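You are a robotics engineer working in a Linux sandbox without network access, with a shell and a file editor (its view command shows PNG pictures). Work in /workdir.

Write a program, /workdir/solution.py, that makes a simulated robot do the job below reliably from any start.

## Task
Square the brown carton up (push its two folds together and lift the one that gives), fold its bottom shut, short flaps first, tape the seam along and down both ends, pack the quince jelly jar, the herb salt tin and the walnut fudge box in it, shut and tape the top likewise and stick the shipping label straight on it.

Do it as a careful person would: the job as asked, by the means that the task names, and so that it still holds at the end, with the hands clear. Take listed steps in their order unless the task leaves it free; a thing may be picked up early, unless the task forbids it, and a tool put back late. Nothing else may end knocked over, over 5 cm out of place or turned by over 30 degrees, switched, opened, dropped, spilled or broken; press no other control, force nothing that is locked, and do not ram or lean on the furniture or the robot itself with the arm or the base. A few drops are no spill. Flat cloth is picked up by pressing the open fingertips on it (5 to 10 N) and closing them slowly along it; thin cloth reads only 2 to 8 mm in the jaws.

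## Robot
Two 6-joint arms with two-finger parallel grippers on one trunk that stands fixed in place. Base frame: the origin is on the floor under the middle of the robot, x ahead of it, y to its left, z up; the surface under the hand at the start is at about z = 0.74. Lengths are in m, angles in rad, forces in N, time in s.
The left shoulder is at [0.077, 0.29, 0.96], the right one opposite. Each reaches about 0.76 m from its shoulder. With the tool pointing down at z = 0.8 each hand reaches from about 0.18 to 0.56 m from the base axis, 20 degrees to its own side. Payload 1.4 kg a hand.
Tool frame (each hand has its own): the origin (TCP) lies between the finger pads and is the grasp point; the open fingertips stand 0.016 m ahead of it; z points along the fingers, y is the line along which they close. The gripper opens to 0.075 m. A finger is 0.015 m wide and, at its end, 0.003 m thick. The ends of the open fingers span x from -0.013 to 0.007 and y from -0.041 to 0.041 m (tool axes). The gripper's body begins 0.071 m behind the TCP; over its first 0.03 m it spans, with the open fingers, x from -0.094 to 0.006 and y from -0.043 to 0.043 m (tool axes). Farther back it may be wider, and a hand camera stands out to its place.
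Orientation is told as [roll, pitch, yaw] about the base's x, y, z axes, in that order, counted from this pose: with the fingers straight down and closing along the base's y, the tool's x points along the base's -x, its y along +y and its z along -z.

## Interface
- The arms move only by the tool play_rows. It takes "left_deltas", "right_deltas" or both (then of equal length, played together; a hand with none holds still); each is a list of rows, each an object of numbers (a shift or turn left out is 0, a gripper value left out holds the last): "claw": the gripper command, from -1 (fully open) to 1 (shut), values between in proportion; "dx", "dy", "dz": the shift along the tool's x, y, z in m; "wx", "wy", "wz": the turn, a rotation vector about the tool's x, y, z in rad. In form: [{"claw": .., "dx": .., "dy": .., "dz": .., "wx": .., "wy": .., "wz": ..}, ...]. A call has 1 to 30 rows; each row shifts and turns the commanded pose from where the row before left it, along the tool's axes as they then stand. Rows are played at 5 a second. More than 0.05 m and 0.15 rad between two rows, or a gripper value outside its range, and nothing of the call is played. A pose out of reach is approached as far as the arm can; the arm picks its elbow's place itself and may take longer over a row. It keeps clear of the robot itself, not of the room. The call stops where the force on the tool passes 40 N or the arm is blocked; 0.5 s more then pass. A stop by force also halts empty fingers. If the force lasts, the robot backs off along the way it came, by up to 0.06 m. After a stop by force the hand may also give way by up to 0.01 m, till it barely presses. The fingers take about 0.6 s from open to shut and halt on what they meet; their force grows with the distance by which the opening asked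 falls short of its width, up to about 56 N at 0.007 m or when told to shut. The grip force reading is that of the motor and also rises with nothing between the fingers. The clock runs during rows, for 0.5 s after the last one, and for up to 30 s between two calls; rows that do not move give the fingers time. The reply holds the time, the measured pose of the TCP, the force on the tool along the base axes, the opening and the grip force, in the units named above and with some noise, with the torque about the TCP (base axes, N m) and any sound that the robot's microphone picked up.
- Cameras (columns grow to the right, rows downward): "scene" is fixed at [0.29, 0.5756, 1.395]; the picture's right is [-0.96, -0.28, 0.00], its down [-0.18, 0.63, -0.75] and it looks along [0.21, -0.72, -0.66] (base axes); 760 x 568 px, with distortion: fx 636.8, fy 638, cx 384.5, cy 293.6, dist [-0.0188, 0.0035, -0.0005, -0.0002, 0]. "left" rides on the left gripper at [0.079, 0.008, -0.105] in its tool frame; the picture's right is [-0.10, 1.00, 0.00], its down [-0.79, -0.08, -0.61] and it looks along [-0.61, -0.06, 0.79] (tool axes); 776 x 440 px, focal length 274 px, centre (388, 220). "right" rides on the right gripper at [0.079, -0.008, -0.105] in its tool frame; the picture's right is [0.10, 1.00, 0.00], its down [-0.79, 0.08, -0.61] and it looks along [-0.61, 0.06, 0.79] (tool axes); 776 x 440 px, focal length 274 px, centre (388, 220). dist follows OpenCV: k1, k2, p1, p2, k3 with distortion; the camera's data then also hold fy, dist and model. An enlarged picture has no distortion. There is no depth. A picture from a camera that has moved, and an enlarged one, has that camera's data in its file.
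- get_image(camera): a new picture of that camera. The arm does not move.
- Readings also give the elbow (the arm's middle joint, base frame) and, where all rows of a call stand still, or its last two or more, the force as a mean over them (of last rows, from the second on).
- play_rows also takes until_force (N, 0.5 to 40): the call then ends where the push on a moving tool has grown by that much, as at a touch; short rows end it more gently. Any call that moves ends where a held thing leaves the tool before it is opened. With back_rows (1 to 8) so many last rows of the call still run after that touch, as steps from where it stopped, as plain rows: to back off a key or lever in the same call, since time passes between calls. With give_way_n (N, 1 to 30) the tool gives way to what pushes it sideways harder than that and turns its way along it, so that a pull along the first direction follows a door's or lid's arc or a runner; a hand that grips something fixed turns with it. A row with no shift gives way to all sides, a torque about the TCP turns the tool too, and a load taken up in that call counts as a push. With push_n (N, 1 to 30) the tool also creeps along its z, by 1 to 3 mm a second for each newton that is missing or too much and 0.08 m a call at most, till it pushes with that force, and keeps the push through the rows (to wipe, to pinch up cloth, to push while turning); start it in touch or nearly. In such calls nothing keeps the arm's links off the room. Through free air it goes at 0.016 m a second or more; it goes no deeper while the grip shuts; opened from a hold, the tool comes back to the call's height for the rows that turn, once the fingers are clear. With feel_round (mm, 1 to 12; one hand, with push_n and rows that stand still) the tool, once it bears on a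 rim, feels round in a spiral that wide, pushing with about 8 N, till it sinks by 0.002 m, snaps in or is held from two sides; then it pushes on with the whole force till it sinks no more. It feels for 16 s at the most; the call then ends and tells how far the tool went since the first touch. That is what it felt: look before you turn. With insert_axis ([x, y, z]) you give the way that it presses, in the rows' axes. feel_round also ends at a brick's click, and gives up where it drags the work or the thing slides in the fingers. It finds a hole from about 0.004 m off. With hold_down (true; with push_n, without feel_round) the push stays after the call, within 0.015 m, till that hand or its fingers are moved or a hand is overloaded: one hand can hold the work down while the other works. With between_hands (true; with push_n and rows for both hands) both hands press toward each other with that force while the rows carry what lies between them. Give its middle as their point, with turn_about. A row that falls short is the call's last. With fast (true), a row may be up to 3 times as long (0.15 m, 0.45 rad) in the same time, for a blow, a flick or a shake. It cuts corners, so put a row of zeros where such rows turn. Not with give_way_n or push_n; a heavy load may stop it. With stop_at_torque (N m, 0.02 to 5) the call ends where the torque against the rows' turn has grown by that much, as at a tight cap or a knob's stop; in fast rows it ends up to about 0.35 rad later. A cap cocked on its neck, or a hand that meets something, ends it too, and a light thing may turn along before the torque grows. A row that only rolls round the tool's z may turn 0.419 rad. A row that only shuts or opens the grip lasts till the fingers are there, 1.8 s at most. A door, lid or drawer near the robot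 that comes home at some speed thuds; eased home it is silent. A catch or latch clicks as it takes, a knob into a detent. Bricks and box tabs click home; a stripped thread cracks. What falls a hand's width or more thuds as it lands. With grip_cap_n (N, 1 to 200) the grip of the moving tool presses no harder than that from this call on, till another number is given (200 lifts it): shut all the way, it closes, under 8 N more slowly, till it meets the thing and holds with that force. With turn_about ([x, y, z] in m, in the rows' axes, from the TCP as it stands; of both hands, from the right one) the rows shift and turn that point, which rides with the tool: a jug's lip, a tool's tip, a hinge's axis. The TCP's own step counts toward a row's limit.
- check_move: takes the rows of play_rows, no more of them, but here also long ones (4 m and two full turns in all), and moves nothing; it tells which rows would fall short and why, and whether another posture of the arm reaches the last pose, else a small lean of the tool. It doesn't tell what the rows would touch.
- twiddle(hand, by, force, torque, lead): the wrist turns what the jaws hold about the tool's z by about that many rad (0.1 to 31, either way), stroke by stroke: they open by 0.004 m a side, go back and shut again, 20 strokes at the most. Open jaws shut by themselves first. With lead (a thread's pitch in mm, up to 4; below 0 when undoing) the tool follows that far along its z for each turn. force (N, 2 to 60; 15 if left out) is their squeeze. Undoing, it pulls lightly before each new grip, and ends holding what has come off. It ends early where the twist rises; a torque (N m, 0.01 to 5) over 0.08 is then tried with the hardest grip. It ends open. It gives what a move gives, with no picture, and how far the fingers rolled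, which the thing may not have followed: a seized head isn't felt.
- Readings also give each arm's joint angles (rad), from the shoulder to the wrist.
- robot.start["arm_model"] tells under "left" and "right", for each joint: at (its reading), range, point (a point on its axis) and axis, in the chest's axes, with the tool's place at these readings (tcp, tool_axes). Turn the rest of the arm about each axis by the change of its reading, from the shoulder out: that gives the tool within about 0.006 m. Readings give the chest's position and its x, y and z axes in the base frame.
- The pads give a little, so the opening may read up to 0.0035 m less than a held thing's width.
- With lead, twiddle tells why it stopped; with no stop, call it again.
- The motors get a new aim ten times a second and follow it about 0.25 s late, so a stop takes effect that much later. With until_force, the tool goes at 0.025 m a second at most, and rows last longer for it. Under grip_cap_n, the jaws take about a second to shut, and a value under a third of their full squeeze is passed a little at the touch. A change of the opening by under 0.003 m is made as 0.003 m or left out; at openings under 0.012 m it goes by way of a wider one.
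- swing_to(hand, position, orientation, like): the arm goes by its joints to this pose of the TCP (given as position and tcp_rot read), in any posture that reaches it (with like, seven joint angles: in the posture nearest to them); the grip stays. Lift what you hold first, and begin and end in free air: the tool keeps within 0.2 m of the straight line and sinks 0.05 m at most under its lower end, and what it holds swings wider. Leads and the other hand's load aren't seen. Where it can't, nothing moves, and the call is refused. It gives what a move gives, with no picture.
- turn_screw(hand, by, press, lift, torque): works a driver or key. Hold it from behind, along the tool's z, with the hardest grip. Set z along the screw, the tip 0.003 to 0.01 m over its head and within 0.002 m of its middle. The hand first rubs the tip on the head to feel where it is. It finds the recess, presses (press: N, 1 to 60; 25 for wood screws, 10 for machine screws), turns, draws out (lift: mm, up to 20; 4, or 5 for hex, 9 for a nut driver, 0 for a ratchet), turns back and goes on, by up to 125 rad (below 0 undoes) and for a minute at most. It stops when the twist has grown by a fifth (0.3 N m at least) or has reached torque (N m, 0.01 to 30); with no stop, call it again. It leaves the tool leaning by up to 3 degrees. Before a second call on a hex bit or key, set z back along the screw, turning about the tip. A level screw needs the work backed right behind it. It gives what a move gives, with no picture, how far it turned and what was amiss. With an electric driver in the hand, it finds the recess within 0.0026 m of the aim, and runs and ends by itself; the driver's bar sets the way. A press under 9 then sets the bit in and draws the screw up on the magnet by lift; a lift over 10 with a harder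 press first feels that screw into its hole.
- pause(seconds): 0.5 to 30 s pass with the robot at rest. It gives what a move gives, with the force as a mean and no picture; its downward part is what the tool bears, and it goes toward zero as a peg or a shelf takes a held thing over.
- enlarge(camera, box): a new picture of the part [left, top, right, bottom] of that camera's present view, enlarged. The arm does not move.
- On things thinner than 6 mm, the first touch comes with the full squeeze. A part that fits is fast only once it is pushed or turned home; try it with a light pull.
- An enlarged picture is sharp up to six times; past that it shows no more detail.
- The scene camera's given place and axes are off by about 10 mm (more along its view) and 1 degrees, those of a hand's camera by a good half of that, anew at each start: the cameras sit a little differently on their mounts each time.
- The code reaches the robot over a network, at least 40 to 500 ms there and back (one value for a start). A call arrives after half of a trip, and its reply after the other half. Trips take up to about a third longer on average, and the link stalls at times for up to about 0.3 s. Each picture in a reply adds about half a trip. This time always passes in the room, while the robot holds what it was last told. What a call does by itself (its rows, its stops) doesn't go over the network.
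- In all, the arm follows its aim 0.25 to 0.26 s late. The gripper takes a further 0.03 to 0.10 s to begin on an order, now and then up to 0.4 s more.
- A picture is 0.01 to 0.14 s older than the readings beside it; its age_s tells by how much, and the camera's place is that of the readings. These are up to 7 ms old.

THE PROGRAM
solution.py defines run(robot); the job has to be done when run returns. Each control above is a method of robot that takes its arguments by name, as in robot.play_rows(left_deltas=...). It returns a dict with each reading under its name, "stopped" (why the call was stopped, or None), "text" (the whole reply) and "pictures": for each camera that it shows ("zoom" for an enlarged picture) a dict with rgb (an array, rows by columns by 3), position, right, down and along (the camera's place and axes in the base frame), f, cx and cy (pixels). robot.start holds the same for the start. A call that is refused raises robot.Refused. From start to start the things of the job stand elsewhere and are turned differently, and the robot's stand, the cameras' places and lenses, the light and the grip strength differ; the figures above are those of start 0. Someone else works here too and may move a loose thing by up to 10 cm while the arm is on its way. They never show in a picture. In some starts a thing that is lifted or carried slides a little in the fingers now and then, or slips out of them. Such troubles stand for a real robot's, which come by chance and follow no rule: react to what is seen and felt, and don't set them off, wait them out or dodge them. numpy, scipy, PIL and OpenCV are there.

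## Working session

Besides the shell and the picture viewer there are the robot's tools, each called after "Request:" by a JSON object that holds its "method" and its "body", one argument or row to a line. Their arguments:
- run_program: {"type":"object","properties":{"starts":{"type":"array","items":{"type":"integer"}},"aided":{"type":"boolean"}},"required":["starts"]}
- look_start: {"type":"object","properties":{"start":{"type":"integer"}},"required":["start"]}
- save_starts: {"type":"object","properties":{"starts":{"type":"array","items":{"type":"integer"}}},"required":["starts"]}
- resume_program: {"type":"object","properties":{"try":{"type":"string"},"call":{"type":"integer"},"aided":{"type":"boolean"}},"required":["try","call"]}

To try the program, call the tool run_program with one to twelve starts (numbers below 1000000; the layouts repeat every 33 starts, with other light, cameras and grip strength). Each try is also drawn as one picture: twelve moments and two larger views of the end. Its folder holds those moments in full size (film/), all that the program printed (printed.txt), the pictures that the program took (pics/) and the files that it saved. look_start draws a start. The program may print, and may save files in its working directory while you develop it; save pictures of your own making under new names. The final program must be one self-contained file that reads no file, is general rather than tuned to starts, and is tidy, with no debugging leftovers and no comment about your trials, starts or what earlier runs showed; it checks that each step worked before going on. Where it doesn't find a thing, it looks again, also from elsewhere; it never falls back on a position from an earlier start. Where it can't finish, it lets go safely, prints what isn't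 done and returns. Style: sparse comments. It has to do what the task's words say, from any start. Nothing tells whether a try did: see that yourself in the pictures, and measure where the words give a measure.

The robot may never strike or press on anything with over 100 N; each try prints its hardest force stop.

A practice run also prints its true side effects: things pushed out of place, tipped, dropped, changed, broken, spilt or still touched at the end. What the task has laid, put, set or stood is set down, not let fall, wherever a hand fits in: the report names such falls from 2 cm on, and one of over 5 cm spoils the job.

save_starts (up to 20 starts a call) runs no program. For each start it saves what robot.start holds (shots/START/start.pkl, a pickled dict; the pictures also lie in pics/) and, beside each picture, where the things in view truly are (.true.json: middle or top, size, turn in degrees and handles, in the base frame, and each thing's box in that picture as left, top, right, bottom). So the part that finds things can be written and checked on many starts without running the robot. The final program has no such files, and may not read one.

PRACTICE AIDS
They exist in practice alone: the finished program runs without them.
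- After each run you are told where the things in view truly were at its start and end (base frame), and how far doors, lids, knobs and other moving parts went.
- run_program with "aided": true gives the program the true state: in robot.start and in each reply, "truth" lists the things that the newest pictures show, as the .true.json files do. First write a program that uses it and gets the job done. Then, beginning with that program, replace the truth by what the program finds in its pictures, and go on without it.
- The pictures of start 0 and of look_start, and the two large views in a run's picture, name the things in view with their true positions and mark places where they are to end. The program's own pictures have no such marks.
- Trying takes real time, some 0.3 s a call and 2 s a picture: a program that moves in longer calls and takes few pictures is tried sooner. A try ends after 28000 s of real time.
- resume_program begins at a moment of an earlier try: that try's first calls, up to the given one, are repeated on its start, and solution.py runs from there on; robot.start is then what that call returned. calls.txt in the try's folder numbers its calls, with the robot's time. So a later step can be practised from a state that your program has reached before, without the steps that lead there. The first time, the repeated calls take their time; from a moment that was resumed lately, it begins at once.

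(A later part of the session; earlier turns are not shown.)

```bash
cd /workdir; cat src/f_survey.py; ls runs | tail -8; cat runs/081*/printed.txt | grep -v "^   [0-9]" | grep -v "TEXT.*rip$" | grep -v "^     p=" | cut -c1-260 | head -50
```

```text
# ---------------------------------------------------------------- getting to know the robot and the table

ASIDE = {hand: fk(hand, np.array([-.7, -.3, 1.9, 1.1, 1.57, 0])) for hand in HANDS}
UNKNOWN = {'low': box(np.eye(4), [.2, -1, .7], [1.2, 1, .85]), 'far': box(np.eye(4), [.6, -1, .7], [1.2, 1, 1.1])}
SIGHTS = {'right': [(.45, -.17)] * 8 + [(.45, -.55)] * 2, 'left': [(.45, -.15)] * 8 + [(.45, .15)] * 2}


def survey_poses(rig, hand):
    """Postures as unlike one another as can be, from each of which the camera looks at the table."""
    q = np.random.default_rng(0).uniform([-.7, -.6, .9, -.8, .6, -1.8], [1.2, 1.1, 2.5, 1.35, 2.5, 1.8], (60000, 6))
    T = fk(hand, q)
    q = q[(T[:, 2, 3] > 0.88) & (T[:, 0, 3] > 0.24) & (T[:, 2, 2] < -0.3)]
    chosen = []
    for target in SIGHTS[hand][::-1]:
        u, v, depth = apply(inv(fk(hand, q) @ rig[hand].lens), [*target, TABLE]).T
        good = q[(abs(u) < 0.45 * depth) & (abs(v / depth + 0.28) < 0.17) & (abs(depth - 0.37) < 0.11)][:600]
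        good = good[clearance(hand, good, hand_points(OPEN), rig.solids(hand), most=0.05) > 0.035]
        others = np.array(chosen or [good.mean(0)])
        chosen.append(good[np.linalg.norm((good[:, None] - others) * [2, 2, 2, 1.5, 1.5, 1], axis=2).min(1).argmax()])
    order = [ik(hand, rig[hand].aim)[0]]
    while chosen:
        order.append(chosen.pop(int(np.argmin(np.linalg.norm(np.array(chosen) - order[-1], axis=1)))))
    return fk(hand, np.array(order[1:]))


def look_around(rig):
    """Views from the hands, the joint angles read at each, and views from the scene camera."""
    views, angles, scenes = [], [], [rig.view('scene', margin=0.015)]
    rig.things['unknown'] = UNKNOWN
    rig.travel(**ASIDE, jaws=dict.fromkeys(HANDS, OPEN))
    for hand in HANDS:
        for T in survey_poses(rig, hand):
            rig.travel(**{hand: T})
            views.append(rig.view(hand, margin=0.004))
            angles.append(rig[hand].joints())
        rig.travel(**{hand: ASIDE[hand]})
    del rig.things['unknown']
    return views, np.array(angles), scenes + [rig.view('scene', margin=0.015)]


# How far off may be: each arm's joints and camera, the trunk, and the flat carton.
DOUBT = np.r_[np.tile(np.r_[rad([.8, .8, 1, 1.5, 2, 4]), [.006] * 3, rad([.5] * 3)], 2),
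              [.01] * 3, rad([1.2] * 3), 1, 1, 1]
FINGER_ENDS = np.array([[.007, -.0386, .016], [.007, .0386, .016]])
ROUNDS = ((15, 0), (5, 0), (3, 0), (8, .03), (6, .02), (4, .012), (2, .008), (1.2, .004), (.8, .003))


def skew(A, B, u, v):
    """By what angle the rays u and v of the cameras A and B miss each other."""
    u, v, t = (A[..., :3, :3] @ u[..., None])[..., 0], (B[..., :3, :3] @ v[..., None])[..., 0], (B - A)[..., :3, 3]
    a, b = np.cross(t, u), np.cross(t, v)
    return (a * v).sum(1) / np.sqrt((a * a + b * b).sum(1))


def matches(views):
    """Pairs of views and their rays to the same features."""
    sift, rays, looks, pairs = cv2.SIFT_create(1500, contrastThreshold=0.012), [], [], []
    for view in views:
        mask = cv2.erode(view.free.astype(np.uint8), np.ones((13, 13)))
        spots, look = sift.detectAndCompute(cv2.cvtColor(view.rgb, cv2.COLOR_RGB2GRAY), mask)
        rays.append(view.rays(np.array([spot.pt for spot in spots]) - 0.25))
        looks.append(np.sqrt(look / look.sum(1, keepdims=True)))
    for i, j in zip(*np.triu_indices(len(views), 1)):
        unlike = 2 - 2 * looks[i] @ looks[j].T
        first, second = np.partition(unlike, 1, axis=1)[:, :2].T
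        mate = unlike.argmin(1)
        sure = (first < 0.6 * second) & (unlike.argmin(0)[mate] == np.arange(len(mate)))
        u, v = rays[i][sure], rays[j][mate[sure]]
        near = np.abs(skew(views[i].T, views[j].T, u, v)) < 0.15
        u, v = u[near], v[near]
        if len(u) >= 12:
            agree = cv2.findEssentialMat(u[:, :2], v[:, :2], np.eye(3), cv2.RANSAC, .999, 1.2 / views[i].f)[1]
            if agree is not None and agree.sum() >= 10:
                pairs += [(i, j, u[k], v[k]) for k in np.flatnonzero(agree)[::1 + agree.sum() // 40]]
    need(len(pairs) > 200, 'the cameras see too little to be calibrated')
    return [np.array(column) for column in zip(*pairs)]


def fingertips(views, lens):
    """The pixels of the two open fingertips, which are dark in all views of a hand."""
    light = np.percentile([cv2.cvtColor(view.rgb, cv2.COLOR_RGB2GRAY) for view in views], 80, axis=0)
    pixels = []
    for Y in apply(inv(lens), FINGER_ENDS):
        left, top = (Y[:2] / Y[2] * views[0].f + views[0].centre - 50).astype(int)
        patch = light[top:top + 110, left:left + 100]
        blobs = cv2.connectedComponents(np.uint8(patch < np.percentile(patch, [5, 70]).mean()))[1]
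        rows, columns = np.nonzero(blobs == 1 + np.bincount(blobs[-1], minlength=2)[1:].argmax())
        pixels.append([left + columns[rows < rows.min() + 2].mean(), top + rows.min() - 0.5])
    return np.array(pixels)


def calibrate(rig, views, angles):
    """Finds the joints' offsets and the cameras' true places from features, fingertips and the flat carton."""
    i, j, u, v = matches(views)
    tips = [fingertips([view for view in views if view.camera == hand], rig[hand].lens) for hand in HANDS]

    def trunk(x):
        return nudge(shift(EZ * 0.96), x[24:30]) @ shift(-EZ * 0.96)

    def cameras(x):
        return np.vstack([trunk(x) @ nudge(fk(hand, q + y[:6]), y[6:]) @ rig[hand].lens
                          for hand, q, y in zip(HANDS, np.split(angles, 2), np.split(x[:24], 2))])

    def misses(x, sightings):
        C = cameras(x)
        parts = [skew(C[i], C[j], u, v) * views[0].f]
        for hand, y, pixels in zip(HANDS, np.split(x[:24], 2), tips):
            Y = apply(inv(nudge(np.eye(4), y[6:]) @ rig[hand].lens), FINGER_ENDS)
            parts += [(Y[:, :2] / Y[:, 2:] * views[0].f + views[0].centre - pixels).ravel()] * 6
        for k, P, normals in sightings:
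            Y = apply(inv(C[k]) @ planar(*x[30:]), P)
            parts.append((unit(Y) * normals).sum(1) * views[k].f)
        return np.concatenate(parts)

    def sighting(k, reach):
        P, side, _, offset = views[k].edges(*flat_carton(x[30:])[0], reach)
        P, side, offset = (part[np.isfinite(offset)] for part in (P, side, offset))
        normals = unit(np.cross(P + side * offset[:, None] - views[k].eye, np.cross(side, P - views[k].eye)))
        return k, apply(inv(planar(*x[30:])), P), normals @ views[k].T[:3, :3]

    x = np.zeros(33)
    for scale, reach in ROUNDS:
        if reach and not x[30:].any():
            x[30:] = find_flat(views)
        sightings = [sighting(k, reach) for k in range(len(views)) if reach]
        for _ in range(2):
            r = misses(x, sightings)
            J = np.array([misses(x + d, sightings) - r for d in np.eye(33) * 1e-6]).T / 1e-6
            w = 0.3 / (scale ** 2 + r ** 2)
            x -= np.linalg.solve(J.T @ (J * w[:, None]) + np.diag(DOUBT ** -2), J.T @ (w * r) + x / DOUBT ** 2)
        for view, T in zip(views, cameras(x)):
            view.T = T
    need(np.median(np.abs(r)) < 1, 'the cameras could not be calibrated')
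    for arm, y in zip(rig.arms.values(), (x[:12], x[12:24])):
        arm.offsets, arm.mount, arm.trunk = y[:6], nudge(np.eye(4), y[6:]), trunk(x)
        arm.aim = arm.now()
    rig.debug_cal(x, r[:len(i)], r[len(i):])
    return x[30:]


def align_scene(views, parts, middle):
    """The correction of the scene camera's place under which the outlines of the known parts fit its views."""
    def motion(x):
        return pose(rotv(x[3:]), x[:3]) @ shift(-middle)

    def model(x):
        return [([(frame @ inv(motion(x)), *size) for frame, *size in solids], tint) for solids, tint in parts]

    x = scan(views, model, [np.r_[middle, 0, 0, 0]], 0.06, 0.006)[0]
    return inv(motion(fit(views, model, x, (.02, .02, .015, .015, .015, .02), (.012, .012, .008, .005, .003, .003))[0]))
076_start0
076_start7
077_start0
077_start7
078_start7
079_start0
080_start5
081_start12
  cal 0.49 0.29 [-0.9  1.2 -0.6  2.7  0.2 -1.3] [ 0.8  0.1  0.3  0.1 -0.7 -5. ] trunk [ 0  0  2 -1 -8  1] flat [ 469 -151] -87.0
  found box [2 0] jar [3 0] tin [3 1] gun [-2  1] label [ 2 -1] table [ 274 -821] 2.0 1.26 4
MARK s0 call 45
[47 116s] pick_up gun at [ 436 -511] moved [ 2 -1] err [-0.1 -0. ] 0.2 tilt 0 1
[58 131s] put_down gun at [ 357 -661] moved [-3 -1] err [-2.1 -0.5] 0.4 tilt 0 1
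MARK s1 call 58
[62 138s] open_up? [ 474 -223  746] yaw=-86 up=0.00 wall=2.0  | err=[-2.2  1.  -0.2] rot=[-0.1 -0.   0.3] wall+0.0  slr:0.80/1.3 
[67 144s] (pin -0.1240 0.0038) [ 474 -223  746] yaw=-86 up=0.00 wall=2.0  l:[  22 -130    3] e=[ 0 -3 -1] r:[255 -75  40] e=[-1 -2  0]
[72 149s] (pin -0.1202 0.0003) [ 475 -224  746] yaw=-86 up=0.00 wall=2.0  l:[  23 -127    5] e=[ 2 -3  1] r:[254 -77  40] e=[-2 -2  0]
[77 156s] (touch) [ 475 -224  746] yaw=-86 up=0.00 wall=2.0  l:[  25 -127    5] e=[ 4 -3  1] r:[250 -77   7] e=[ 3 -1  3]
[79 159s] (20) [ 481 -210  768] yaw=-84 up=-0.00 wall=19.5  l:[  26 -127    5] e=[1 2 2] r:[241 -92  47] e=[-1 -2 -1]
[81 162s] (opened) [ 474 -125  815] yaw=-83 up=0.00 wall=100.2 rb=4 l:[  26 -128    5] e=[0 4 2] r:[ 86 -93 129] e=[ 0 -6 -1]
[83 165s] (eased) [ 482 -190  794] yaw=-83 up=-0.00 wall=43.1  l:[  26 -128    5] e=[0 4 2] r:[220 -97 145] e=[ 0 -2 -2]
[86 169s] (unpinned) [ 482 -190  794] yaw=-83 up=-0.00 wall=43.1  l:[  24 -166   39] e=[0 0 0] r:[220 -97 146] e=[ 0 -2 -1]
[90 174s] open_up [ 482 -190  793] yaw=-83 up=-0.00 wall=43.1  | err=[-3.1  0.2 -0.2] rot=[-0.1 -0.1 -1. ] wall+0.2  slr:0.54/2.1 
MARK half call 90
[94 182s] stand_up? [ 482 -190  794] yaw=-83 up=-0.00 wall=43.1  | err=[-1.4  2.8 -0.6] rot=[-0.1 -0.1  0.3] wall-0.1  slr:0.60/2.1 
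  TEXT 96 stopped in row 4 (right hand): the held thing left the tool; the commanded pose is now the measured one
[96 186s] HITCH the arm was stopped (stopped in row 4 (right hand): the held thing left the tool; the commanded pose is now the measured one)
[97 186s] (HITCH the arm was stopped (stopped in row 4 (right hand): the held thing left the tool; the commanded pose is now the measured one)) [ 484 -187  788] yaw=-86 up=-0.12 wall=26.5 bb=-6 l:[-400 -264  333] e=[0 0 0] r:[ 66 -97  67] e=[0 0 0]
[108 202s] persist [ 465 -232  790] yaw=-67 up=0.00 wall=39.0  | err=[-2.8 -0.   0.2] rot=[ 0.   0.  -0.2] wall+0.6  slr:0.70/1.5 
[108 202s] HITCH the right hand finds no way to stand the carton up
[109 202s] (HITCH the right hand finds no way to stand the carton up) [ 465 -232  790] yaw=-67 up=0.00 wall=39.0  l:[-490  -20  376] e=[0 0 1] r:[  -6 -210  335] e=[1 1 1]
[120 218s] persist [ 465 -232  790] yaw=-67 up=0.00 wall=39.0  | err=[-3.5 -0.8  0.5] rot=[ 0.   0.  -0.3] wall+0.9  slr:0.66/1.5 
[120 218s] HITCH the right hand finds no way to stand the carton up
[121 218s] (HITCH the right hand finds no way to stand the carton up) [ 465 -232  790] yaw=-67 up=0.00 wall=39.0  l:[-490  -19  376] e=[0 1 2] r:[  -7 -213  334] e=[-1 -2  0]
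[132 232s] persist [ 465 -232  790] yaw=-67 up=0.00 wall=39.0  | err=[-3.6 -0.5  0.3] rot=[ 0.   0.  -0.2] wall+0.7  slr:0.68/1.5 
[132 232s] HITCH the right hand finds no way to stand the carton up
[133 232s] (HITCH the right hand finds no way to stand the carton up) [ 465 -232  790] yaw=-67 up=0.00 wall=39.0  l:[-490  -19  376] e=[0 1 1] r:[  -7 -211  332] e=[ 0  0 -2]
[144 247s] persist [ 465 -232  790] yaw=-67 up=0.00 wall=39.0  | err=[-3.9 -0.6  0.2] rot=[ 0.   0.  -0.2] wall+0.6  slr:0.66/1.6 
[144 247s] HITCH the right hand finds no way to stand the carton up
[145 247s] (HITCH the right hand finds no way to stand the carton up) [ 465 -232  790] yaw=-67 up=0.00 wall=39.0  l:[-491  -19  376] e=[-1  1  1] r:[  -7 -213  332] e=[ 0 -2 -2]
[156 261s] persist [ 465 -232  790] yaw=-67 up=0.00 wall=39.0  | err=[-2.8 -0.1  0. ] rot=[ 0.   0.  -0.2] wall+0.4  slr:0.70/1.5 
[156 261s] HITCH the right hand finds no way to stand the carton up
[157 261s] (HITCH the right hand finds no way to stand the carton up) [ 465 -232  790] yaw=-67 up=0.00 wall=39.0  l:[-490  -18  376] e=[0 2 2] r:[  -7 -211  333] e=[ 0  0 -1]
[168 276s] persist [ 465 -232  790] yaw=-67 up=0.00 wall=39.0  | err=[-3.5 -0.3  0.1] rot=[ 0.   0.  -0.2] wall+0.5  slr:0.66/1.6 
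[168 276s] HITCH the right hand finds no way to stand the carton up
[169 276s] (HITCH the right hand finds no way to stand the carton up) [ 465 -232  790] yaw=-67 up=0.00 wall=39.0  l:[-491  -19  377] e=[-1  1  2] r:[  -8 -212  333] e=[-1  0 -1]
[180 290s] persist [ 465 -232  790] yaw=-67 up=0.00 wall=39.0  | err=[-2.3 -0.6  0.1] rot=[ 0.   0.  -0.3] wall+0.6  slr:0.65/1.5 
[180 290s] HITCH the right hand finds no way to stand the carton up
[181 290s] (HITCH the right hand finds no way to stand the carton up) [ 465 -232  790] yaw=-67 up=0.00 wall=39.0  l:[-490  -20  375] e=[0 0 1] r:[  -8 -211  333] e=[-1  0 -1]
[192 304s] persist [ 465 -232  790] yaw=-67 up=0.00 wall=39.0  | err=[-3.2 -1.4  0. ] rot=[ 0.   0.  -0.3] wall+0.4  slr:0.65/1.5 
[192 304s] HITCH the right hand finds no way to stand the carton up
[193 304s] (HITCH the right hand finds no way to stand the carton up) [ 465 -232  790] yaw=-67 up=0.00 wall=39.0  l:[-491  -19  375] e=[-1  1  0] r:[  -7 -211  332] e=[-1  0 -2]
[204 318s] persist [ 465 -232  790] yaw=-67 up=0.00 wall=39.0  | err=[-3.6 -0.8  0.1] rot=[ 0.   0.  -0.2] wall+0.5  slr:0.64/1.6 
[204 318s] HITCH the right hand finds no way to stand the carton up
[205 318s] (HITCH the right hand finds no way to stand the carton up) [ 465 -232  790] yaw=-67 up=0.00 wall=39.0  l:[-491  -19  376] e=[-1  1  1] r:[  -8 -212  334] e=[-1 -1  0]
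[216 332s] persist [ 465 -232  790] yaw=-67 up=0.00 wall=39.0  | err=[-2.8 -0.8 -0.1] rot=[ 0.   0.  -0.2] wall+0.3  slr:0.67/1.5 
[216 332s] HITCH the right hand finds no way to stand the carton up
[217 332s] (HITCH the right hand finds no way to stand the carton up) [ 465 -232  790] yaw=-67 up=0.00 wall=39.0  l:[-491  -20  376] e=[-1  0  1] r:[  -9 -211  333] e=[-3  0 -1]
```

```bash
cd /workdir/runs; for d in 076_start0 076_start7 077_start0 077_start7 080_start5 081_start12; do echo $d $(ls -lt --time-style=full-iso $d/*.pkl | tail -1 | awk '{print $7}') $(ls -lt --time-style=full-iso $d/*.pkl | head -1 | awk '{print $7}'); done; cat 080*/printed.txt | grep -v "^   [0-9]" | grep -v "TEXT.*rip$" | grep -v "^     p=" | cut -c1-250
```

```text
076_start0 09:19:53.592871961 09:19:53.592871961
076_start7 09:20:06.383103724 09:52:54.879184412
077_start0 10:33:19.258693478 10:34:55.517811900
077_start7 10:33:30.882834975 10:36:30.395904855
080_start5 13:38:15.157438530 14:18:13.702641766
081_start12 14:22:23.458718720 14:27:38.206598739
  cal 0.67 0.29 [ 0.7  1.5 -1.1 -1.   0.7  0.5] [-1.9  0.1  1.  -1.4 -2.9 -0.8] trunk [  0   0   3 -10 -12   0] flat [ 520 -199] -64.0
  found box [ 0 -2] jar [-1 -2] tin [-1 -2] gun [2 1] label [-1 -2] table [ 282 -819] -1.0 1.26 3
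MARK s0 call 45
[47 126s] pick_up gun at [ 553 -527] moved [6 1] err [8. 2.] 1.0 tilt 0 1
[56 140s] put_down gun at [ 360 -658] moved [0 2] err [10.8  5.5] 0.5 tilt 0 1
MARK s1 call 56
[58 159s] pick_up jar at [482  79] moved [-1  2] err [-2.6 -0.6] 0.0 tilt 0 1
[69 179s] put_down jar at [446 261] moved [-4  1] err [-4.2 -1.9] -0.0 tilt 0 1
[73 183s] slide_flat? [ 551 -262  746] yaw=-65 up=-0.00 wall=2.0  | err=[ 1.4  0.4 -0.4] rot=[0.1 0.  0.2] wall+0.0  slr:0.63/1.2 
[83 198s] slide_flat [ 547 -238  746] yaw=-77 up=0.00 wall=2.0  | err=[ 2.3 -3.4 -0.3] rot=[-0.   0.1 -0.1] wall+0.0  slr:0.50/1.2 
[87 203s] open_up? [ 547 -238  746] yaw=-77 up=0.00 wall=2.0  | err=[ 1.2 -0.2 -0.3] rot=[-0.   0.   0.4] wall+0.0  slr:0.73/1.2 
[92 210s] (pin -0.1240 -0.0032) [ 548 -238  746] yaw=-77 up=0.00 wall=2.0  l:[  26 -122    4] e=[3 1 0] r:[258 -75  35] e=[-2 -4 -5]
[97 216s] (pin -0.1272 -0.0004) [ 547 -237  746] yaw=-77 up=0.00 wall=2.0  l:[  26 -125    3] e=[ 2  2 -1] r:[259 -75  35] e=[-2 -4 -5]
[104 226s] (touch) [ 548 -237  746] yaw=-77 up=0.00 wall=2.0  l:[  26 -125    4] e=[2 2 0] r:[252 -71  11] e=[ 2 -2  6]
[106 229s] (20) [ 547 -233  765] yaw=-77 up=0.00 wall=16.8  l:[  26 -125    4] e=[2 2 0] r:[245 -70  47] e=[ 5  1 -1]
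[108 233s] (opened) [ 529 -145  814] yaw=-76 up=-0.00 wall=104.1 rb=5 l:[  26 -125    4] e=[1 4 0] r:[ 78 -78 133] e=[-6 -2  4]
[110 237s] (eased) [ 545 -210  797] yaw=-76 up=-0.00 wall=46.9  l:[  26 -125    4] e=[1 4 0] r:[218 -77 148] e=[0 0 1]
[113 240s] (unpinned) [ 545 -211  797] yaw=-76 up=-0.00 wall=46.6  l:[  20 -159   35] e=[-4 -1 -5] r:[218 -77 148] e=[0 0 1]
[117 246s] open_up [ 545 -211  796] yaw=-76 up=-0.00 wall=46.6  | err=[ 1.4  0.3 -0.4] rot=[ 0.  -0.1  0.4] wall-0.1  slr:0.60/1.6 
MARK half call 117
[121 254s] stand_up? [ 545 -211  797] yaw=-76 up=-0.00 wall=46.6  | err=[0.6 0.5 0.3] rot=[-0.  -0.   0.4] wall+0.8 fb-7 slr:0.59/1.6 
[126 270s] (stood) [ 435 -177  872] yaw=136 up=-1.00 wall=52.3 bb=-4 l:[ 459 -184  166] e=[ 0  3 -1] r:[-17  60  37] e=[3 7 1]
[140 302s] stand_up [ 436 -169  866] yaw=137 up=-1.00 wall=52.5  | err=[ 1.  -0.3  0.1] rot=[-0.  0. -0.] wall-0.5  slr:0.46/3.1 slrr:0.45/3.0 slrrl:0.44/2.8 slrrlr:0.44/2.1 
MARK stood call 140
[153 331s] square_up? [ 436 -169  866] yaw=137 up=-1.00 wall=52.5  | err=[0.9 0.3 0.1] rot=[ 0.   0.  -0.1] wall-0.4  slr:0.46/2.9 slrr:0.43/2.5 slrrl:0.47/2.3 slrrlr:0.44/1.9 
[159 345s] (sheared) [ 444 -169  877] yaw=139 up=-1.00 wall=135.0 bb=-12 fb=-22 l:[ 76 -60  17] e=[ -4 -10  -8] r:[-55  59  35] e=[15  2 -2]
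[174 372s] square_up [ 443 -183  866] yaw=134 up=-1.00 wall=89.6 fb=-10 | err=[ 0.7 -0.4  0.1] rot=[ 0.   0.  -0.3] wall+0.3  slr:0.50/4.4 slrr:0.49/3.1 slrrl:0.48/3.0 slrrlr:0.50/1.8 
MARK s2 call 174
  low l fold a short flap: m=0.33 z=[ 0.47 -0.09 -0.88]
  low r fold a short flap: m=0.34 z=[ 0.32  0.43 -0.84]
  low l fold a short flap: m=0.33 z=[ 0.47 -0.09 -0.88]
  low r fold a short flap: m=0.34 z=[ 0.32  0.43 -0.84]
[178 378s] fold_short_flaps? [ 443 -183  866] yaw=134 up=-1.00 wall=89.6 fb=-10 | err=[ 2.8 -2.5  0.1] rot=[-0.  0.  0.] wall+0.5  slr:0.57/2.0 
[188 398s] (bent) [ 442 -181  866] yaw=135 up=-1.00 wall=88.6 fb=-10 lb=148 rb=139 l:[ 66   2 -44] e=[-1  2  2] r:[-78   3 -39] e=[-5  2  8]
[193 402s] fold_short_flaps [ 441 -180  866] yaw=135 up=-1.00 wall=88.4 fb=-10 lb=88 rb=82 | err=[ 1.9 -1.2  0.1] rot=[ 0.   0.  -0.1] wall+1.3 lb-6 slr:0.58/2.6 
MARK short0 call 193
  low l bend a long flap: m=0.47 z=[ 0.67 -0.68 -0.31]
[197 408s] pinch_end? [ 441 -180  866] yaw=135 up=-1.00 wall=88.4 fb=-10 lb=88 rb=82 | err=[ 2.4 -0.6  0.1] rot=[-0.  -0.  -0.7] wall+0.6  slr:0.67/2.4 
[206 423s] (held) [ 441 -180  866] yaw=135 up=-1.00 wall=88.4 bb=8 fb=-12 lb=90 rb=92 l:[ 79 -86  49] e=[ 1  0 -4] r:[-2 32 -1] e=[ 0  0 16]
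[208 428s] (rolled) [ 442 -179  866] yaw=134 up=-1.00 wall=88.8 bb=8 fb=78 lb=90 rb=92 l:[ 79 -18   7] e=[ 3  2 -1] r:[-4 31 -1] e=[-1 -2 16]
[216 439s] let_spring [ 443 -178  866] yaw=135 up=-1.00 wall=88.1 fb=44 lb=88 rb=84 | err=[ 1.2 -0.5  0.1] rot=[0.  0.  0.1] wall+0.5  slr:0.55/2.0 
  low l bend a long flap: m=0.50 z=[ 0.69 -0.7  -0.17]
[220 444s] pinch_end? [ 443 -178  866] yaw=135 up=-1.00 wall=88.1 fb=44 lb=88 rb=84 | err=[ 1.2 -1.   0.1] rot=[0.  0.  0.3] wall+0.5  slr:0.58/2.5 
[228 463s] (rolled) [ 445 -177  866] yaw=134 up=-1.00 wall=88.1 bb=80 fb=43 lb=89 rb=89 l:[82 21  5] e=[ 2 -1 -3] r:[ 78 202 153] e=[-2  3  0]
[234 469s] let_spring [ 441 -179  866] yaw=134 up=-1.00 wall=87.9 bb=45 fb=43 lb=88 rb=88 | err=[1.8 0.  0.1] rot=[0.  0.  0.2] wall+0.1  slr:0.52/2.3 
MARK s3 call 234
[238 476s] hold_shut? [ 441 -179  866] yaw=134 up=-1.00 wall=87.9 bb=45 fb=43 lb=88 rb=88 | err=[ 2.2 -0.8  0.1] rot=[0.  0.  0.1] wall+1.4  slr:0.61/1.9 
[241 483s] (pressed) [ 441 -178  866] yaw=134 up=-1.00 wall=88.0 bb=90 fb=90 lb=90 rb=90 l:[43 -1  3] e=[5 0 3] r:[ 75 199 152] e=[-3  3 -1]
[244 483s] hold_shut [ 441 -178  866] yaw=134 up=-1.00 wall=88.0 bb=90 fb=90 lb=90 rb=90 | err=[ 1.4 -0.7  0.1] rot=[0.  0.  0.1] wall+0.4  slr:0.65/1.8 
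  low r take the gun: m=0.52 z=[ 0.3   0.17 -0.94]
[246 490s] pick_up gun at [ 349 -663] moved [-11  -5] err [-0.6  0. ] 0.9 tilt 0 1
MARK ready0 call 255
  TEXT 290 heard: snap
[293 566s] (cut) [ 441 -182  866] yaw=134 up=-1.00 wall=88.0 bb=90 fb=90 lb=90 rb=90 l:[ 61 -62   3] e=[0 1 3] r:[149  -2 -51] e=[ 2  2 -5]
[296 569s] (lifted) [ 442 -183  866] yaw=134 up=-1.00 wall=88.0 bb=90 fb=90 lb=90 rb=90 l:[ 61 -64  26] e=[-1  0 -4] r:[151  -4 -49] e=[ 4  0 -3]
[298 575s] (left gone) [ 442 -183  866] yaw=134 up=-1.00 wall=88.0 bb=90 fb=90 lb=90 rb=90 l:[ 465 -159  195] e=[-1  0  0] r:[152  -4 -48] e=[ 4  0 -2]
[305 592s] put_down gun at [ 350 -662] moved [1 1] err [0.6 2. ] 0.9 tilt 0 1
[307 592s] taped [ 442 -183  866] yaw=134 up=-1.00 wall=88.0  | err=[ 1.6 -0.7  0.5] rot=[-0.  0.  0.] wall+0.6  sl:0.57/2.3 
  tape sl 1.0
  tape slr 1.0
  tape slr 1.0
MARK s4 call 312
[316 608s] turn_over? [ 442 -183  866] yaw=134 up=-1.00 wall=88.0 bb=90 fb=90 lb=90 rb=90 | err=[1.2 0.  0.1] rot=[-0.   0.   0.1] wall+0.1  slr:0.69/2.1 
[321 616s] (turn 10) [ 441 -181  880] yaw=128 up=-0.99 wall=88.0 bb=90 fb=90 lb=90 rb=90 l:[107   0 -76] e=[ 3 -7  1] r:[-113   -1  -54] e=[-2  2 -6]
[323 618s] (turn 36) [ 437 -175  894] yaw=120 up=-0.96 wall=88.0 bb=90 fb=90 lb=90 rb=90 l:[107  -1 -75] e=[ 4 -9 -1] r:[-114    3  -54] e=[-1  1 -3]
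[325 622s] (turn 65) [ 424 -175  879] yaw=110 up=-0.99 wall=88.0 bb=90 fb=90 lb=90 rb=90 l:[106   0 -72] e=[ 4 -4 -3] r:[-114    0  -55] e=[-1  3 -2]
[327 624s] (turn 90) [ 423 -178  866] yaw=110 up=-1.00 wall=87.9 bb=90 fb=90 lb=90 rb=90 l:[106   0 -94] e=[ 0 -3  9] r:[-114   -3 -103] e=[-4  2  0]
[333 633s] turn_over [ 423 -178  866] yaw=110 up=-1.00 wall=87.9 bb=90 fb=90 lb=90 rb=90 | err=[ 1.7 -0.1  0.2] rot=[-0.   0.  -0.1] wall+0.6  slr:0.53/2.3 
[337 640s] turn_over? [ 423 -178  866] yaw=110 up=-1.00 wall=87.9 bb=90 fb=90 lb=90 rb=90 | err=[ 2.1 -0.3  0.2] rot=[-0.  0. -0.] wall+0.1  slr:0.65/2.0 
[342 648s] (turn 10) [ 429 -175  885] yaw=111 up=-0.99 wall=87.9 bb=90 fb=90 lb=90 rb=90 l:[107  -2 -78] e=[ 2 -2  2] r:[-112    7  -58] e=[-2 -1 -2]
[344 651s] (turn 36) [ 434 -171  896] yaw=114 up=-0.81 wall=87.9 bb=90 fb=90 lb=90 rb=90 l:[107  -4 -76] e=[ 3  1 -3] r:[-113   13  -63] e=[-1 -2  0]
[346 654s] (turn 65) [ 419 -176  851] yaw=109 up=-0.96 wall=92.1  l:[107   1 -45] e=[3 2 1] r:[-113  -17  -24] e=[-3  0 -1]
[348 656s] (turn 90) [ 417 -179  802] yaw=109 up=-1.00 wall=92.1  l:[107  -1 -44] e=[1 0 2] r:[-114  -14  -35] e=[-3  0 -4]
[363 695s] turn_over [ 417 -179  795] yaw=109 up=-1.00 wall=92.1  | err=[ 2.6 -0.8 -0.3] rot=[-0.   0.   0.7] wall-1.0  slr:0.47/2.2 slrr:0.48/1.9 slrrl:0.45/1.9 slrrlr:0.46/1.6 
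MARK s5 call 363
[377 726s] shift_carton? [ 417 -179  795] yaw=109 up=-1.00 wall=92.1  | err=[ 1.5 -0.7 -0.3] rot=[-0.   0.   0.1] wall-0.3  slr:0.43/2.6 slrr:0.47/2.2 slrrl:0.45/2.1 slrrlr:0.48/1.8 
[395 763s] shift_carton [ 462 -188  795] yaw=136 up=-1.00 wall=92.1  | err=[ 1.1 -0.6 -0.2] rot=[ 0.   0.  -0.6] wall+0.0  slr:0.44/2.5 slrr:0.47/2.3 slrrl:0.50/2.2 slrrlr:0.52/1.4 
[397 767s] pick_up box at [395 119] moved [-1  0] err [-1.1 -1.3] 0.7 tilt 0 1
[406 783s] pick_up box at [452  73] moved [ 57 -46] err [-1.5 -3.3] -0.4 tilt 0 2
[408 786s] pick_up box at [452  76] moved [0 4] err [-1.4  0.2] 0.5 tilt 0 1
[417 803s] put_down box at [347   1] moved [-3  1] err [-0.7 -0.6] 0.1 tilt 0 1
[420 813s] pick_up box at [349   4] moved [2 2] err [1.4 1.9] -0.4 tilt 0 1
[430 832s] stow [ 462 -188  795] yaw=136 up=-1.00 wall=92.1  | err=[-0.9  0.8 -0.3] rot=[-0.   0.   0.6] wall-0.2  sl:0.82/3.2 sl:0.82/3.2 sll:0.69/2.6 
[436 846s] (stowed) [ 462 -188  795] yaw=136 up=-1.00 wall=92.1  l:[ 482 -162  265] e=[ 2 -1  0] r:[ 10 -29 -76] e=[-2  2  3]
[441 856s] pick_up jar at [447 261] moved [1 0] err [-3.5 -1.5] -0.0 tilt 0 1
[450 874s] put_down jar at [348 -18] moved [-2  2] err [-0.5 -3.2] 0.0 tilt 0 1
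[453 882s] pick_up jar at [351 -15] moved [3 4] err [2.  0.3] 0.0 tilt 0 1
[463 902s] stow [ 462 -188  795] yaw=136 up=-1.00 wall=92.1  | err=[-2.   1.  -0.2] rot=[ 0.  -0.   1.1] wall-0.3  sl:0.79/3.2 sl:0.79/3.2 sll:0.74/2.8 
[469 913s] (stowed) [ 462 -188  795] yaw=136 up=-1.00 wall=92.1  l:[ 484 -164  264] e=[ 4 -3 -1] r:[  5  25 -42] e=[3 2 5]
[474 924s] pick_up tin at [512 175] moved [-3  1] err [-3.7 -0.7] -0.0 tilt 0 1
[483 942s] put_down tin at [348 -20] moved [-2  0] err [ 1.3 -4. ] -0.0 tilt 0 1
[486 950s] pick_up tin at [348 -17] moved [0 3] err [ 1.3 -0.8] -0.0 tilt 0 1
[494 968s] stow [ 462 -188  795] yaw=136 up=-1.00 wall=92.1  | err=[-2.2  2.3 -0.2] rot=[ 0.  -0.   0.7] wall-0.2  sl:0.69/3.4 sl:0.69/3.4 sll:0.62/2.6 
[500 979s] (stowed) [ 462 -188  795] yaw=136 up=-1.00 wall=92.1  l:[ 482 -158  265] e=[2 2 0] r:[ 68  22 -60] e=[-2  0  2]
MARK s6 call 503
  low r fold a short flap: m=0.55 z=[ 0.21  0.36 -0.91]
  low r fold a short flap: m=0.55 z=[ 0.21  0.36 -0.91]
[516 1012s] fold_short_flaps? [ 462 -188  795] yaw=136 up=-1.00 wall=92.1  | err=[ 1.8 -1.3 -0.2] rot=[ 0.  -0.  -0.4] wall+0.6 bb+6 slr:0.42/2.1 slrr:0.45/1.9 slrrl:0.50/1.7 slrrlr:0.51/1.3 
[524 1029s] (bent) [ 462 -188  795] yaw=136 up=-1.00 wall=92.1 lb=140 rb=119 l:[ 56   1 -29] e=[-8  0  6] r:[-69   1 -41] e=[-2  2  6]
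[529 1033s] fold_short_flaps [ 462 -188  795] yaw=136 up=-1.00 wall=92.1 lb=83 rb=70 | err=[ 1.5 -2.2 -0.2] rot=[-0.   0.  -0.4] wall-0.4  slr:0.50/2.0 
MARK short1 call 529
  low l bend a long flap: m=0.32 z=[ 0.7  -0.69 -0.17]
[533 1040s] pinch_end? [ 462 -188  795] yaw=136 up=-1.00 wall=92.1 lb=83 rb=70 | err=[ 1.  -1.7 -0.2] rot=[-0.   0.  -0.2] wall-0.3  slr:0.63/2.2 
[540 1052s] (held) [ 461 -188  795] yaw=135 up=-1.00 wall=92.1 lb=102 rb=103 l:[ 69 -77  53] e=[ 0 -1  0] r:[  0  46 -14] e=[ 3 10  3]
[542 1057s] (rolled) [ 461 -188  795] yaw=135 up=-1.00 wall=92.1 fb=78 lb=106 rb=115 l:[ 70 -16   8] e=[0 3 0] r:[  2  46 -27] e=[  5   9 -10]
[550 1068s] let_spring [ 460 -187  795] yaw=135 up=-1.00 wall=92.1 fb=44 lb=84 rb=88 | err=[ 1.9 -1.  -0.2] rot=[ 0.  -0.  -0.1] wall-0.1  slr:0.52/1.9 
  low l bend a long flap: m=0.17 z=[ 0.69 -0.7  -0.17]
[560 1094s] pinch_end? [ 460 -187  795] yaw=135 up=-1.00 wall=92.1 fb=44 lb=84 rb=88 | err=[ 1.2 -0.3 -0.2] rot=[ 0.  -0.   0.5] wall-0.2  slr:0.46/2.1 slrr:0.49/2.0 slrrl:0.55/1.8 
[568 1112s] (rolled) [ 461 -187  795] yaw=134 up=-1.00 wall=91.0 bb=80 fb=43 lb=89 rb=89 l:[78 16  5] e=[ 1 -5 -3] r:[ 99 205 228] e=[0 0 3]
[574 1118s] let_spring [ 461 -187  795] yaw=134 up=-1.00 wall=91.0 bb=45 fb=43 lb=87 rb=87 | err=[ 2.2 -1.1 -0.2] rot=[-0.   0.   0.2] wall+0.6  slr:0.50/2.0 
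MARK s7 call 574
[578 1124s] hold_shut? [ 461 -187  795] yaw=134 up=-1.00 wall=91.0 bb=45 fb=43 lb=87 rb=87 | err=[ 2.  -1.  -0.3] rot=[-0.   0.   0.3] wall+0.4  slr:0.64/1.7 
[583 1134s] (pressed) [ 461 -187  795] yaw=134 up=-1.00 wall=91.0 bb=90 fb=90 lb=90 rb=90 l:[41 -1  2] e=[ 3 -1  2] r:[100 204 229] e=[1 0 5]
[586 1134s] hold_shut [ 461 -187  795] yaw=134 up=-1.00 wall=91.0 bb=90 fb=90 lb=90 rb=90 | err=[ 1.4 -1.  -0.3] rot=[-0.   0.   0.1] wall+0.5  slr:0.65/1.8 
  low r take the gun: m=0.52 z=[ 0.29  0.18 -0.94]
[588 1141s] pick_up gun at [ 349 -664] moved [-1 -2] err [0.1 0. ] 0.6 tilt 0 1
MARK ready1 call 597
  SHORT 613 move hold_aside left hand out of reach, approached as far as the arm can
  TEXT 613 left hand out of reach, approached as far as the arm can: row 1 (row 1: the arm would meet the other arm; short by 0.003 m and 0.0 rad)
[613 1183s] HITCH a hand fell short
[614 1183s] (HITCH a hand fell short) [ 461 -187  795] yaw=134 up=-1.00 wall=91.1 bb=90 fb=90 lb=90 rb=90 l:[39  0  2] e=[0 0 0] r:[-61  -2  14] e=[ 1 -2  2]
  SHORT 615 press let_be left hand out of reach, approached as far as the arm can
  TEXT 615 left hand out of reach, approached as far as the arm can: row 1 (row 1: the arm would meet the other arm; short by 0.024 m and 0.035 rad)
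  SHORT 616 grip let_go left hand out of reach, approached as far as the arm can
  TEXT 616 left hand out of reach, approached as far as the arm can: row 1 (row 1: the arm would meet the other arm; short by 0.026 m and 0.035 rad)
  TEXT 621 heard: snap
[627 1210s] put_down gun at [ 349 -664] moved [-1  0] err [1.5 2.3] 1.7 tilt 0 1
[631 1216s] persist [ 461 -187  795] yaw=134 up=-1.00 wall=91.1 bb=90 fb=90 lb=90 rb=90 | err=[ 2.2 -0.8 -0.2] rot=[0.  0.  0.1] wall+0.4  slr:0.52/1.8 
[635 1223s] hold_shut? [ 461 -187  795] yaw=134 up=-1.00 wall=91.1 bb=90 fb=90 lb=90 rb=90 | err=[ 1.9 -1.  -0.2] rot=[0.  0.  0.1] wall+0.6  slr:0.62/1.7 
[640 1232s] (pressed) [ 461 -187  795] yaw=134 up=-1.00 wall=91.1 bb=90 fb=90 lb=90 rb=90 l:[55 -4  1] e=[17 -3  2] r:[ 98 205 224] e=[-1  1 -1]
[643 1232s] hold_shut [ 461 -187  795] yaw=134 up=-1.00 wall=91.1 bb=90 fb=90 lb=90 rb=90 | err=[ 3.6 -1.9 -0.2] rot=[ 0.  -0.  -0.5] wall+1.3  slr:0.57/1.9 
  low r take the gun: m=0.52 z=[ 0.29  0.18 -0.94]
[645 1240s] pick_up gun at [ 347 -667] moved [-2 -3] err [-0.1 -0.3] 1.3 tilt 0 1
MARK ready1 call 653
  SHORT 669 move hold_aside left hand out of reach, approached as far as the arm can
  TEXT 669 left hand out of reach, approached as far as the arm can: row 2 (row 2: the arm would meet the other arm; short by 0.012 m and 0.0 rad)
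  TEXT 688 heard: snap
[691 1315s] (cut) [ 463 -189  795] yaw=134 up=-1.00 wall=91.1 bb=90 fb=90 lb=90 rb=90 l:[ 59 -56   2] e=[1 6 2] r:[146  -2 -48] e=[ 2  1 -2]
[694 1318s] (lifted) [ 463 -189  795] yaw=134 up=-1.00 wall=91.1 bb=90 fb=90 lb=90 rb=90 l:[ 56 -59  41] e=[-2  3 11] r:[147  -3 -46] e=[2 0 0]
[696 1324s] (left gone) [ 463 -189  795] yaw=134 up=-1.00 wall=91.1 bb=90 fb=90 lb=90 rb=90 l:[ 487 -148  263] e=[ 1  0 -2] r:[147  -4 -46] e=[ 3 -1  0]
[703 1341s] put_down gun at [ 348 -663] moved [1 3] err [0.8 2.1] 1.0 tilt 0 1
[708 1350s] taped [ 463 -189  795] yaw=134 up=-1.00 wall=91.1 bb=90 fb=90 lb=90 rb=90 | err=[-0.1  2.3 -0.3] rot=[ 0. -0.  0.] wall+1.0  sl:0.49/2.3 slr:0.55/1.9 
  tape sl 1.0
  tape slr 1.0
  tape slr 1.0
MARK s8 call 713
[718 1368s] stick_label [ 463 -189  795] yaw=134 up=-1.00 wall=91.1 bb=90 fb=90 lb=90 rb=90 | err=[-0.5  2.3 -0.3] rot=[ 0.  -0.   0.2] wall+0.6  sl:0.48/2.3 slr:0.55/1.9 
[721 1377s] take_label label at [625  98] moved [-3  2] err [-4.3 -0.1] 0.7 tilt 0 1
  label sl [-1.9  4.2  0.3 -0.9  6.3  8.1] 0.64 [2.  2.8 3.2] true [ 0  4 -5] -5.4 28
[731 1392s] stick_label [ 463 -189  795] yaw=134 up=-1.00 wall=91.1 bb=90 fb=90 lb=90 rb=90 | err=[ 1.4 -0.5 -0.3] rot=[ 0.  -0.  -0.3] wall+0.8  sl:0.72/2.3 
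  label slr [ 3.7 -1.1 -1.5 -0.   0.  -0. ] 0.57 [0.7 0.7 1. ] true [ 2 -1  1] -2.0 0
  label slrr [ 3.4 -1.  -1.4 -0.   0.  -0. ] 0.65 [0.6 0.6 0.9] true [ 2 -1  1] -2.0 0
MARK s9 call 766
[768 1461s] pick_up gun at [ 359 -660] moved [11  3] err [11.5  5. ] -0.1 tilt 0 1
[779 1478s] put_down gun at [ 547 -531] moved [-6 -4] err [6.7 0.5] 0.6 tilt 0 1
MARK s10 call 780
```

```bash
cd /workdir; grep -n "stopped" runs/07[6-9]*/printed.txt runs/06*/printed.txt | cut -c1-240 | head -20; cat tmp/t22.py
```

```text
runs/079_start0/printed.txt:70:  TEXT 282 stops so far: 1, the hardest at 53 N / stopped in row 13 (right hand): the force on the tool passed its limit at 53 N (the readings are from after the stop); the commanded pose is now the measured o
runs/079_start0/printed.txt:71:[282 473s] HITCH the arm was stopped (stopped in row 13 (right hand): the force on the tool passed its limit at 53 N (the readings are from after the stop); the commanded pose is now the measured one)
runs/079_start0/printed.txt:72:[283 473s] (HITCH the arm was stopped (stopped in row 13 (right hand): the force on the tool passed its limit at 53 N (the readings are from after the stop); the commanded pose is now the measured one)) [ 438 
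runs/079_start0/printed.txt:167:  TEXT 375 heard: snap / stops so far: 1, the hardest at 53 N / stopped in row 4 (left hand): the held thing left the tool; the commanded pose is now the measured one
runs/079_start0/printed.txt:168:[375 630s] HITCH the arm was stopped (stopped in row 4 (left hand): the held thing left the tool; the commanded pose is now the measured one)
runs/079_start0/printed.txt:169:[376 630s] (HITCH the arm was stopped (stopped in row 4 (left hand): the held thing left the tool; the commanded pose is now the measured one)) [ 424 -207  866] yaw=133 up=-1.00 wall=87.3 bb=34 fb=43 lb=93 rb
import sys; sys.path.insert(0,'/workdir/tmp')
from t12 import *
R=load(sys.argv[1]); a,b=int(sys.argv[2]),int(sys.argv[3])
for r in R:
    if a<=r['n']<=b: print(r['n'],r['hand'][0],r['who'][:28].ljust(28),'cmd-read',mm(r['cmd']-r['read']),'give',mm(r['give']),'lag',r['lag'].round(),'read',mm(fk(r['hand'],r['read'])[:3,3]))
```

```bash
cd /workdir; python tmp/t22.py 079_start0 278 290 2>&1 | cut -c1-200; echo; python tmp/t22.py 079_start0 370 386 | cut -c1-200; echo; python tmp/t22.py 081_start12 92 112 | cut -c1-200
```

```text
278 r settle.play                  cmd-read [ 15 -21 -23 -24  13  29] give [0 0 0 0 0 0] lag [ 1. -1. -1. -1.  1.  1.] read [ 402 -209  976]
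279 r settle.play                  cmd-read [ 13 -16 -27  -2 -15  22] give [0 0 0 0 0 0] lag [ 1. -1. -1.  1. -1.  1.] read [ 398 -207  978]
280 r move.play                    cmd-read [  5  85  53 -32  -7   8] give [ 0  9  8 12  1  0] lag [ 1.  1.  1. -1.  1.  1.] read [ 419 -194  936]
282 l move.play                    cmd-read [  76  267   -4 -296  157 -484] give [ 0 12 10 42 -4  8] lag [ 1.  1. -0. -1.  1. -1.] read [394 -87 967]
284 l press.play                   cmd-read [  8  32  -5 -31  17 -45] give [0 0 0 0 0 0] lag [ 1.  1. -0. -1.  1. -1.] read [394 -86 969]
285 l grip.play                    cmd-read [ 11  32  -5 -30  17 -49] give [0 0 0 0 0 0] lag [ 1.  1. -0. -1.  1. -1.] read [395 -86 969]
286 l move.play                    cmd-read [ 21   5  21 -26  39 -51] give [0 0 0 0 0 0] lag [ 1. -1.  1.  1.  1.  1.] read [355 -57 986]
287 l travel.play                  cmd-read [ 31 -58 -29  31  40  28] give [0 0 0 0 0 0] lag [-1. -1. -1.  1. -1.  1.] read [ 365  312 1028]
288 r press.play                   cmd-read [ 0 17 14 -8  7  9] give [0 0 0 0 0 0] lag [ 1.  1.  1. -1.  1.  1.] read [ 417 -197  925]
289 r grip.play                    cmd-read [ 0 17 14 -8  7  9] give [0 0 0 0 0 0] lag [ 1.  1.  1. -1.  1.  1.] read [ 418 -197  925]
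290 r move.play                    cmd-read [ -6 -22 -28  22 -12 -10] give [0 0 0 0 0 0] lag [-1. -1. -1.  1. -1. -1.] read [ 403 -211  981]

370 r roll_on.play                 cmd-read [ 14 -16  14  85 -36  34] give [ 12   2   9  67 -50  50] lag [ 1. -1.  1. -1.  1. -1.] read [ 512 -244 1134]
371 r roll_on.play                 cmd-read [  8 -37 -42 -14 -23  -3] give [  4 -22 -19 -51 -35   7] lag [ 1. -1. -0.  0.  1. -1.] read [ 512 -245 1135]
372 r roll_on.play                 cmd-read [ 18 -59   5 -50 -37  24] give [  4 -25 -23 -65 -34   4] lag [ 1. -1.  1. -1.  1.  1.] read [ 504 -238 1142]
373 r roll_on.play                 cmd-read [ 13 -20  13  41 -20  24] give [ 2  7  9 33 -2  5] lag [ 1. -1.  1. -1.  1.  1.] read [ 503 -240 1133]
374 r roll_on.play                 cmd-read [ 23 -17  11  44 -57  73] give [  2   8  11  48 -11  26] lag [ 1. -1.  1. -1.  1. -1.] read [ 449 -196 1129]
375 l press.play                   cmd-read [ 16  43  18  11  29 -10] give [0 0 0 0 0 0] lag [-0.  1.  1. -1.  1. -0.] read [ 416 -129  961]
377 l press.play                   cmd-read [-1 18 16 -8  3 -5] give [0 0 0 0 0 0] lag [-0.  1.  1. -1.  1. -0.] read [ 418 -129  961]
378 l grip.play                    cmd-read [-1 18 12 -4  5 -4] give [0 0 0 0 0 0] lag [-0.  1.  1. -1.  1. -0.] read [ 417 -129  960]
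379 l move.play                    cmd-read [  5 -29  13  23  12   7] give [0 0 0 0 0 0] lag [ 1. -1.  1.  1.  1.  1.] read [ 388 -106 1001]
380 l travel.play                  cmd-read [ -6 -12   9  20 -15 -10] give [0 0 0 0 0 0] lag [-1. -1.  1.  1. -1. -1.] read [ 360  309 1041]
381 r press.play                   cmd-read [   3  -36  -11 -121   -1  -31] give [  0 -21 -26 -92  -3 -23] lag [ 1. -1.  1. -1.  1. -1.] read [ 423 -181 1098]
382 r move.play                    cmd-read [  2  -5 -52 -57  -7 -29] give [  0 -21 -25 -94  -3 -23] lag [ 0.  1. -1.  1.  0. -1.] read [ 430 -182 1148]
383 r travel.play                  cmd-read [ -5   4 -33  37 -53  18] give [  0 -24 -11  19 -74   5] lag [-1.  1. -1.  1.  1.  1.] read [ 325 -711  796]
384 r move.play                    cmd-read [ -5  11 -10  21 -54   8] give [  0 -24 -11  18 -74   5] lag [-1.  1.  1. -1.  1.  0.] read [ 324 -712  771]
385 r move.play                    cmd-read [-2 28  0  0 22  3] give [0 0 0 0 0 0] lag [-1.  1.  1. -1.  1.  0.] read [ 322 -712  760]
386 r grip.play                    cmd-read [ -1  25   5 -64  20   9] give [0 0 0 0 0 0] lag [-1.  1.  1. -1.  1.  0.] read [ 317 -701  762]

95 r move.play                    cmd-read [ 12  11 -21 -17  16  24] give [0 0 0 0 0 0] lag [ 1.  1. -1. -1.  1.  1.] read [ 388 -208  839]
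96 r stand_up.play                cmd-read [  23   76 -777  744   18   37] give [0 0 0 0 0 0] lag [ 1.  1. -1.  1.  1.  1.] read [ 387 -208  838]
98 l press.play                   cmd-read [-13  -2   9  15 -17 -15] give [0 0 0 0 0 0] lag [-1. -1.  1.  1. -1. -1.] read [ 222  257 1133]
99 l grip.play                    cmd-read [-13  -1   9  15 -17 -15] give [0 0 0 0 0 0] lag [-1. -1.  1.  1. -1. -1.] read [ 222  257 1133]
100 l move.play                    cmd-read [ 18   9 -19  23  11  11] give [0 0 0 0 0 0] lag [ 0.  1. -1.  1. -0. -0.] read [ 192  268 1179]
101 l sweep.play                   cmd-read [  5  -5  15 -31   2   3] give [0 0 0 0 0 0] lag [-1. -1.  1. -1. -1. -1.] read [ 226  258 1135]
102 r press.play                   cmd-read [  5  14 -12  16  12  13] give [0 0 0 0 0 0] lag [ 1.  1. -1.  1.  1.  1.] read [ 389 -208  840]
103 r grip.play                    cmd-read [  5  13 -11   6   9  13] give [0 0 0 0 0 0] lag [ 1.  1. -1.  1.  1.  1.] read [ 388 -208  838]
104 r move.play                    cmd-read [ -5 -18 -14   4 -23  -7] give [0 0 0 0 0 0] lag [-1. -1. -1.  1. -1. -1.] read [ 365 -245  879]
105 r sweep.play                   cmd-read [  5 -14 -16  22  13  21] give [0 0 0 0 0 0] lag [ 1. -1. -1.  1.  1.  1.] read [ 246 -260 1093]
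110 l press.play                   cmd-read [  5  -2  10 -20   1   2] give [0 0 0 0 0 0] lag [-1. -1.  1. -1. -1. -1.] read [ 228  258 1135]
111 l grip.play                    cmd-read [  6  -3   9 -20   2   2] give [0 0 0 0 0 0] lag [-1. -1.  1. -1. -1. -1.] read [ 228  258 1135]
112 l move.play                    cmd-read [ -3  14 -26  30  -7  -5] give [0 0 0 0 0 0] lag [-1.  1. -1.  1. -1. -1.] read [ 195  268 1179]
```

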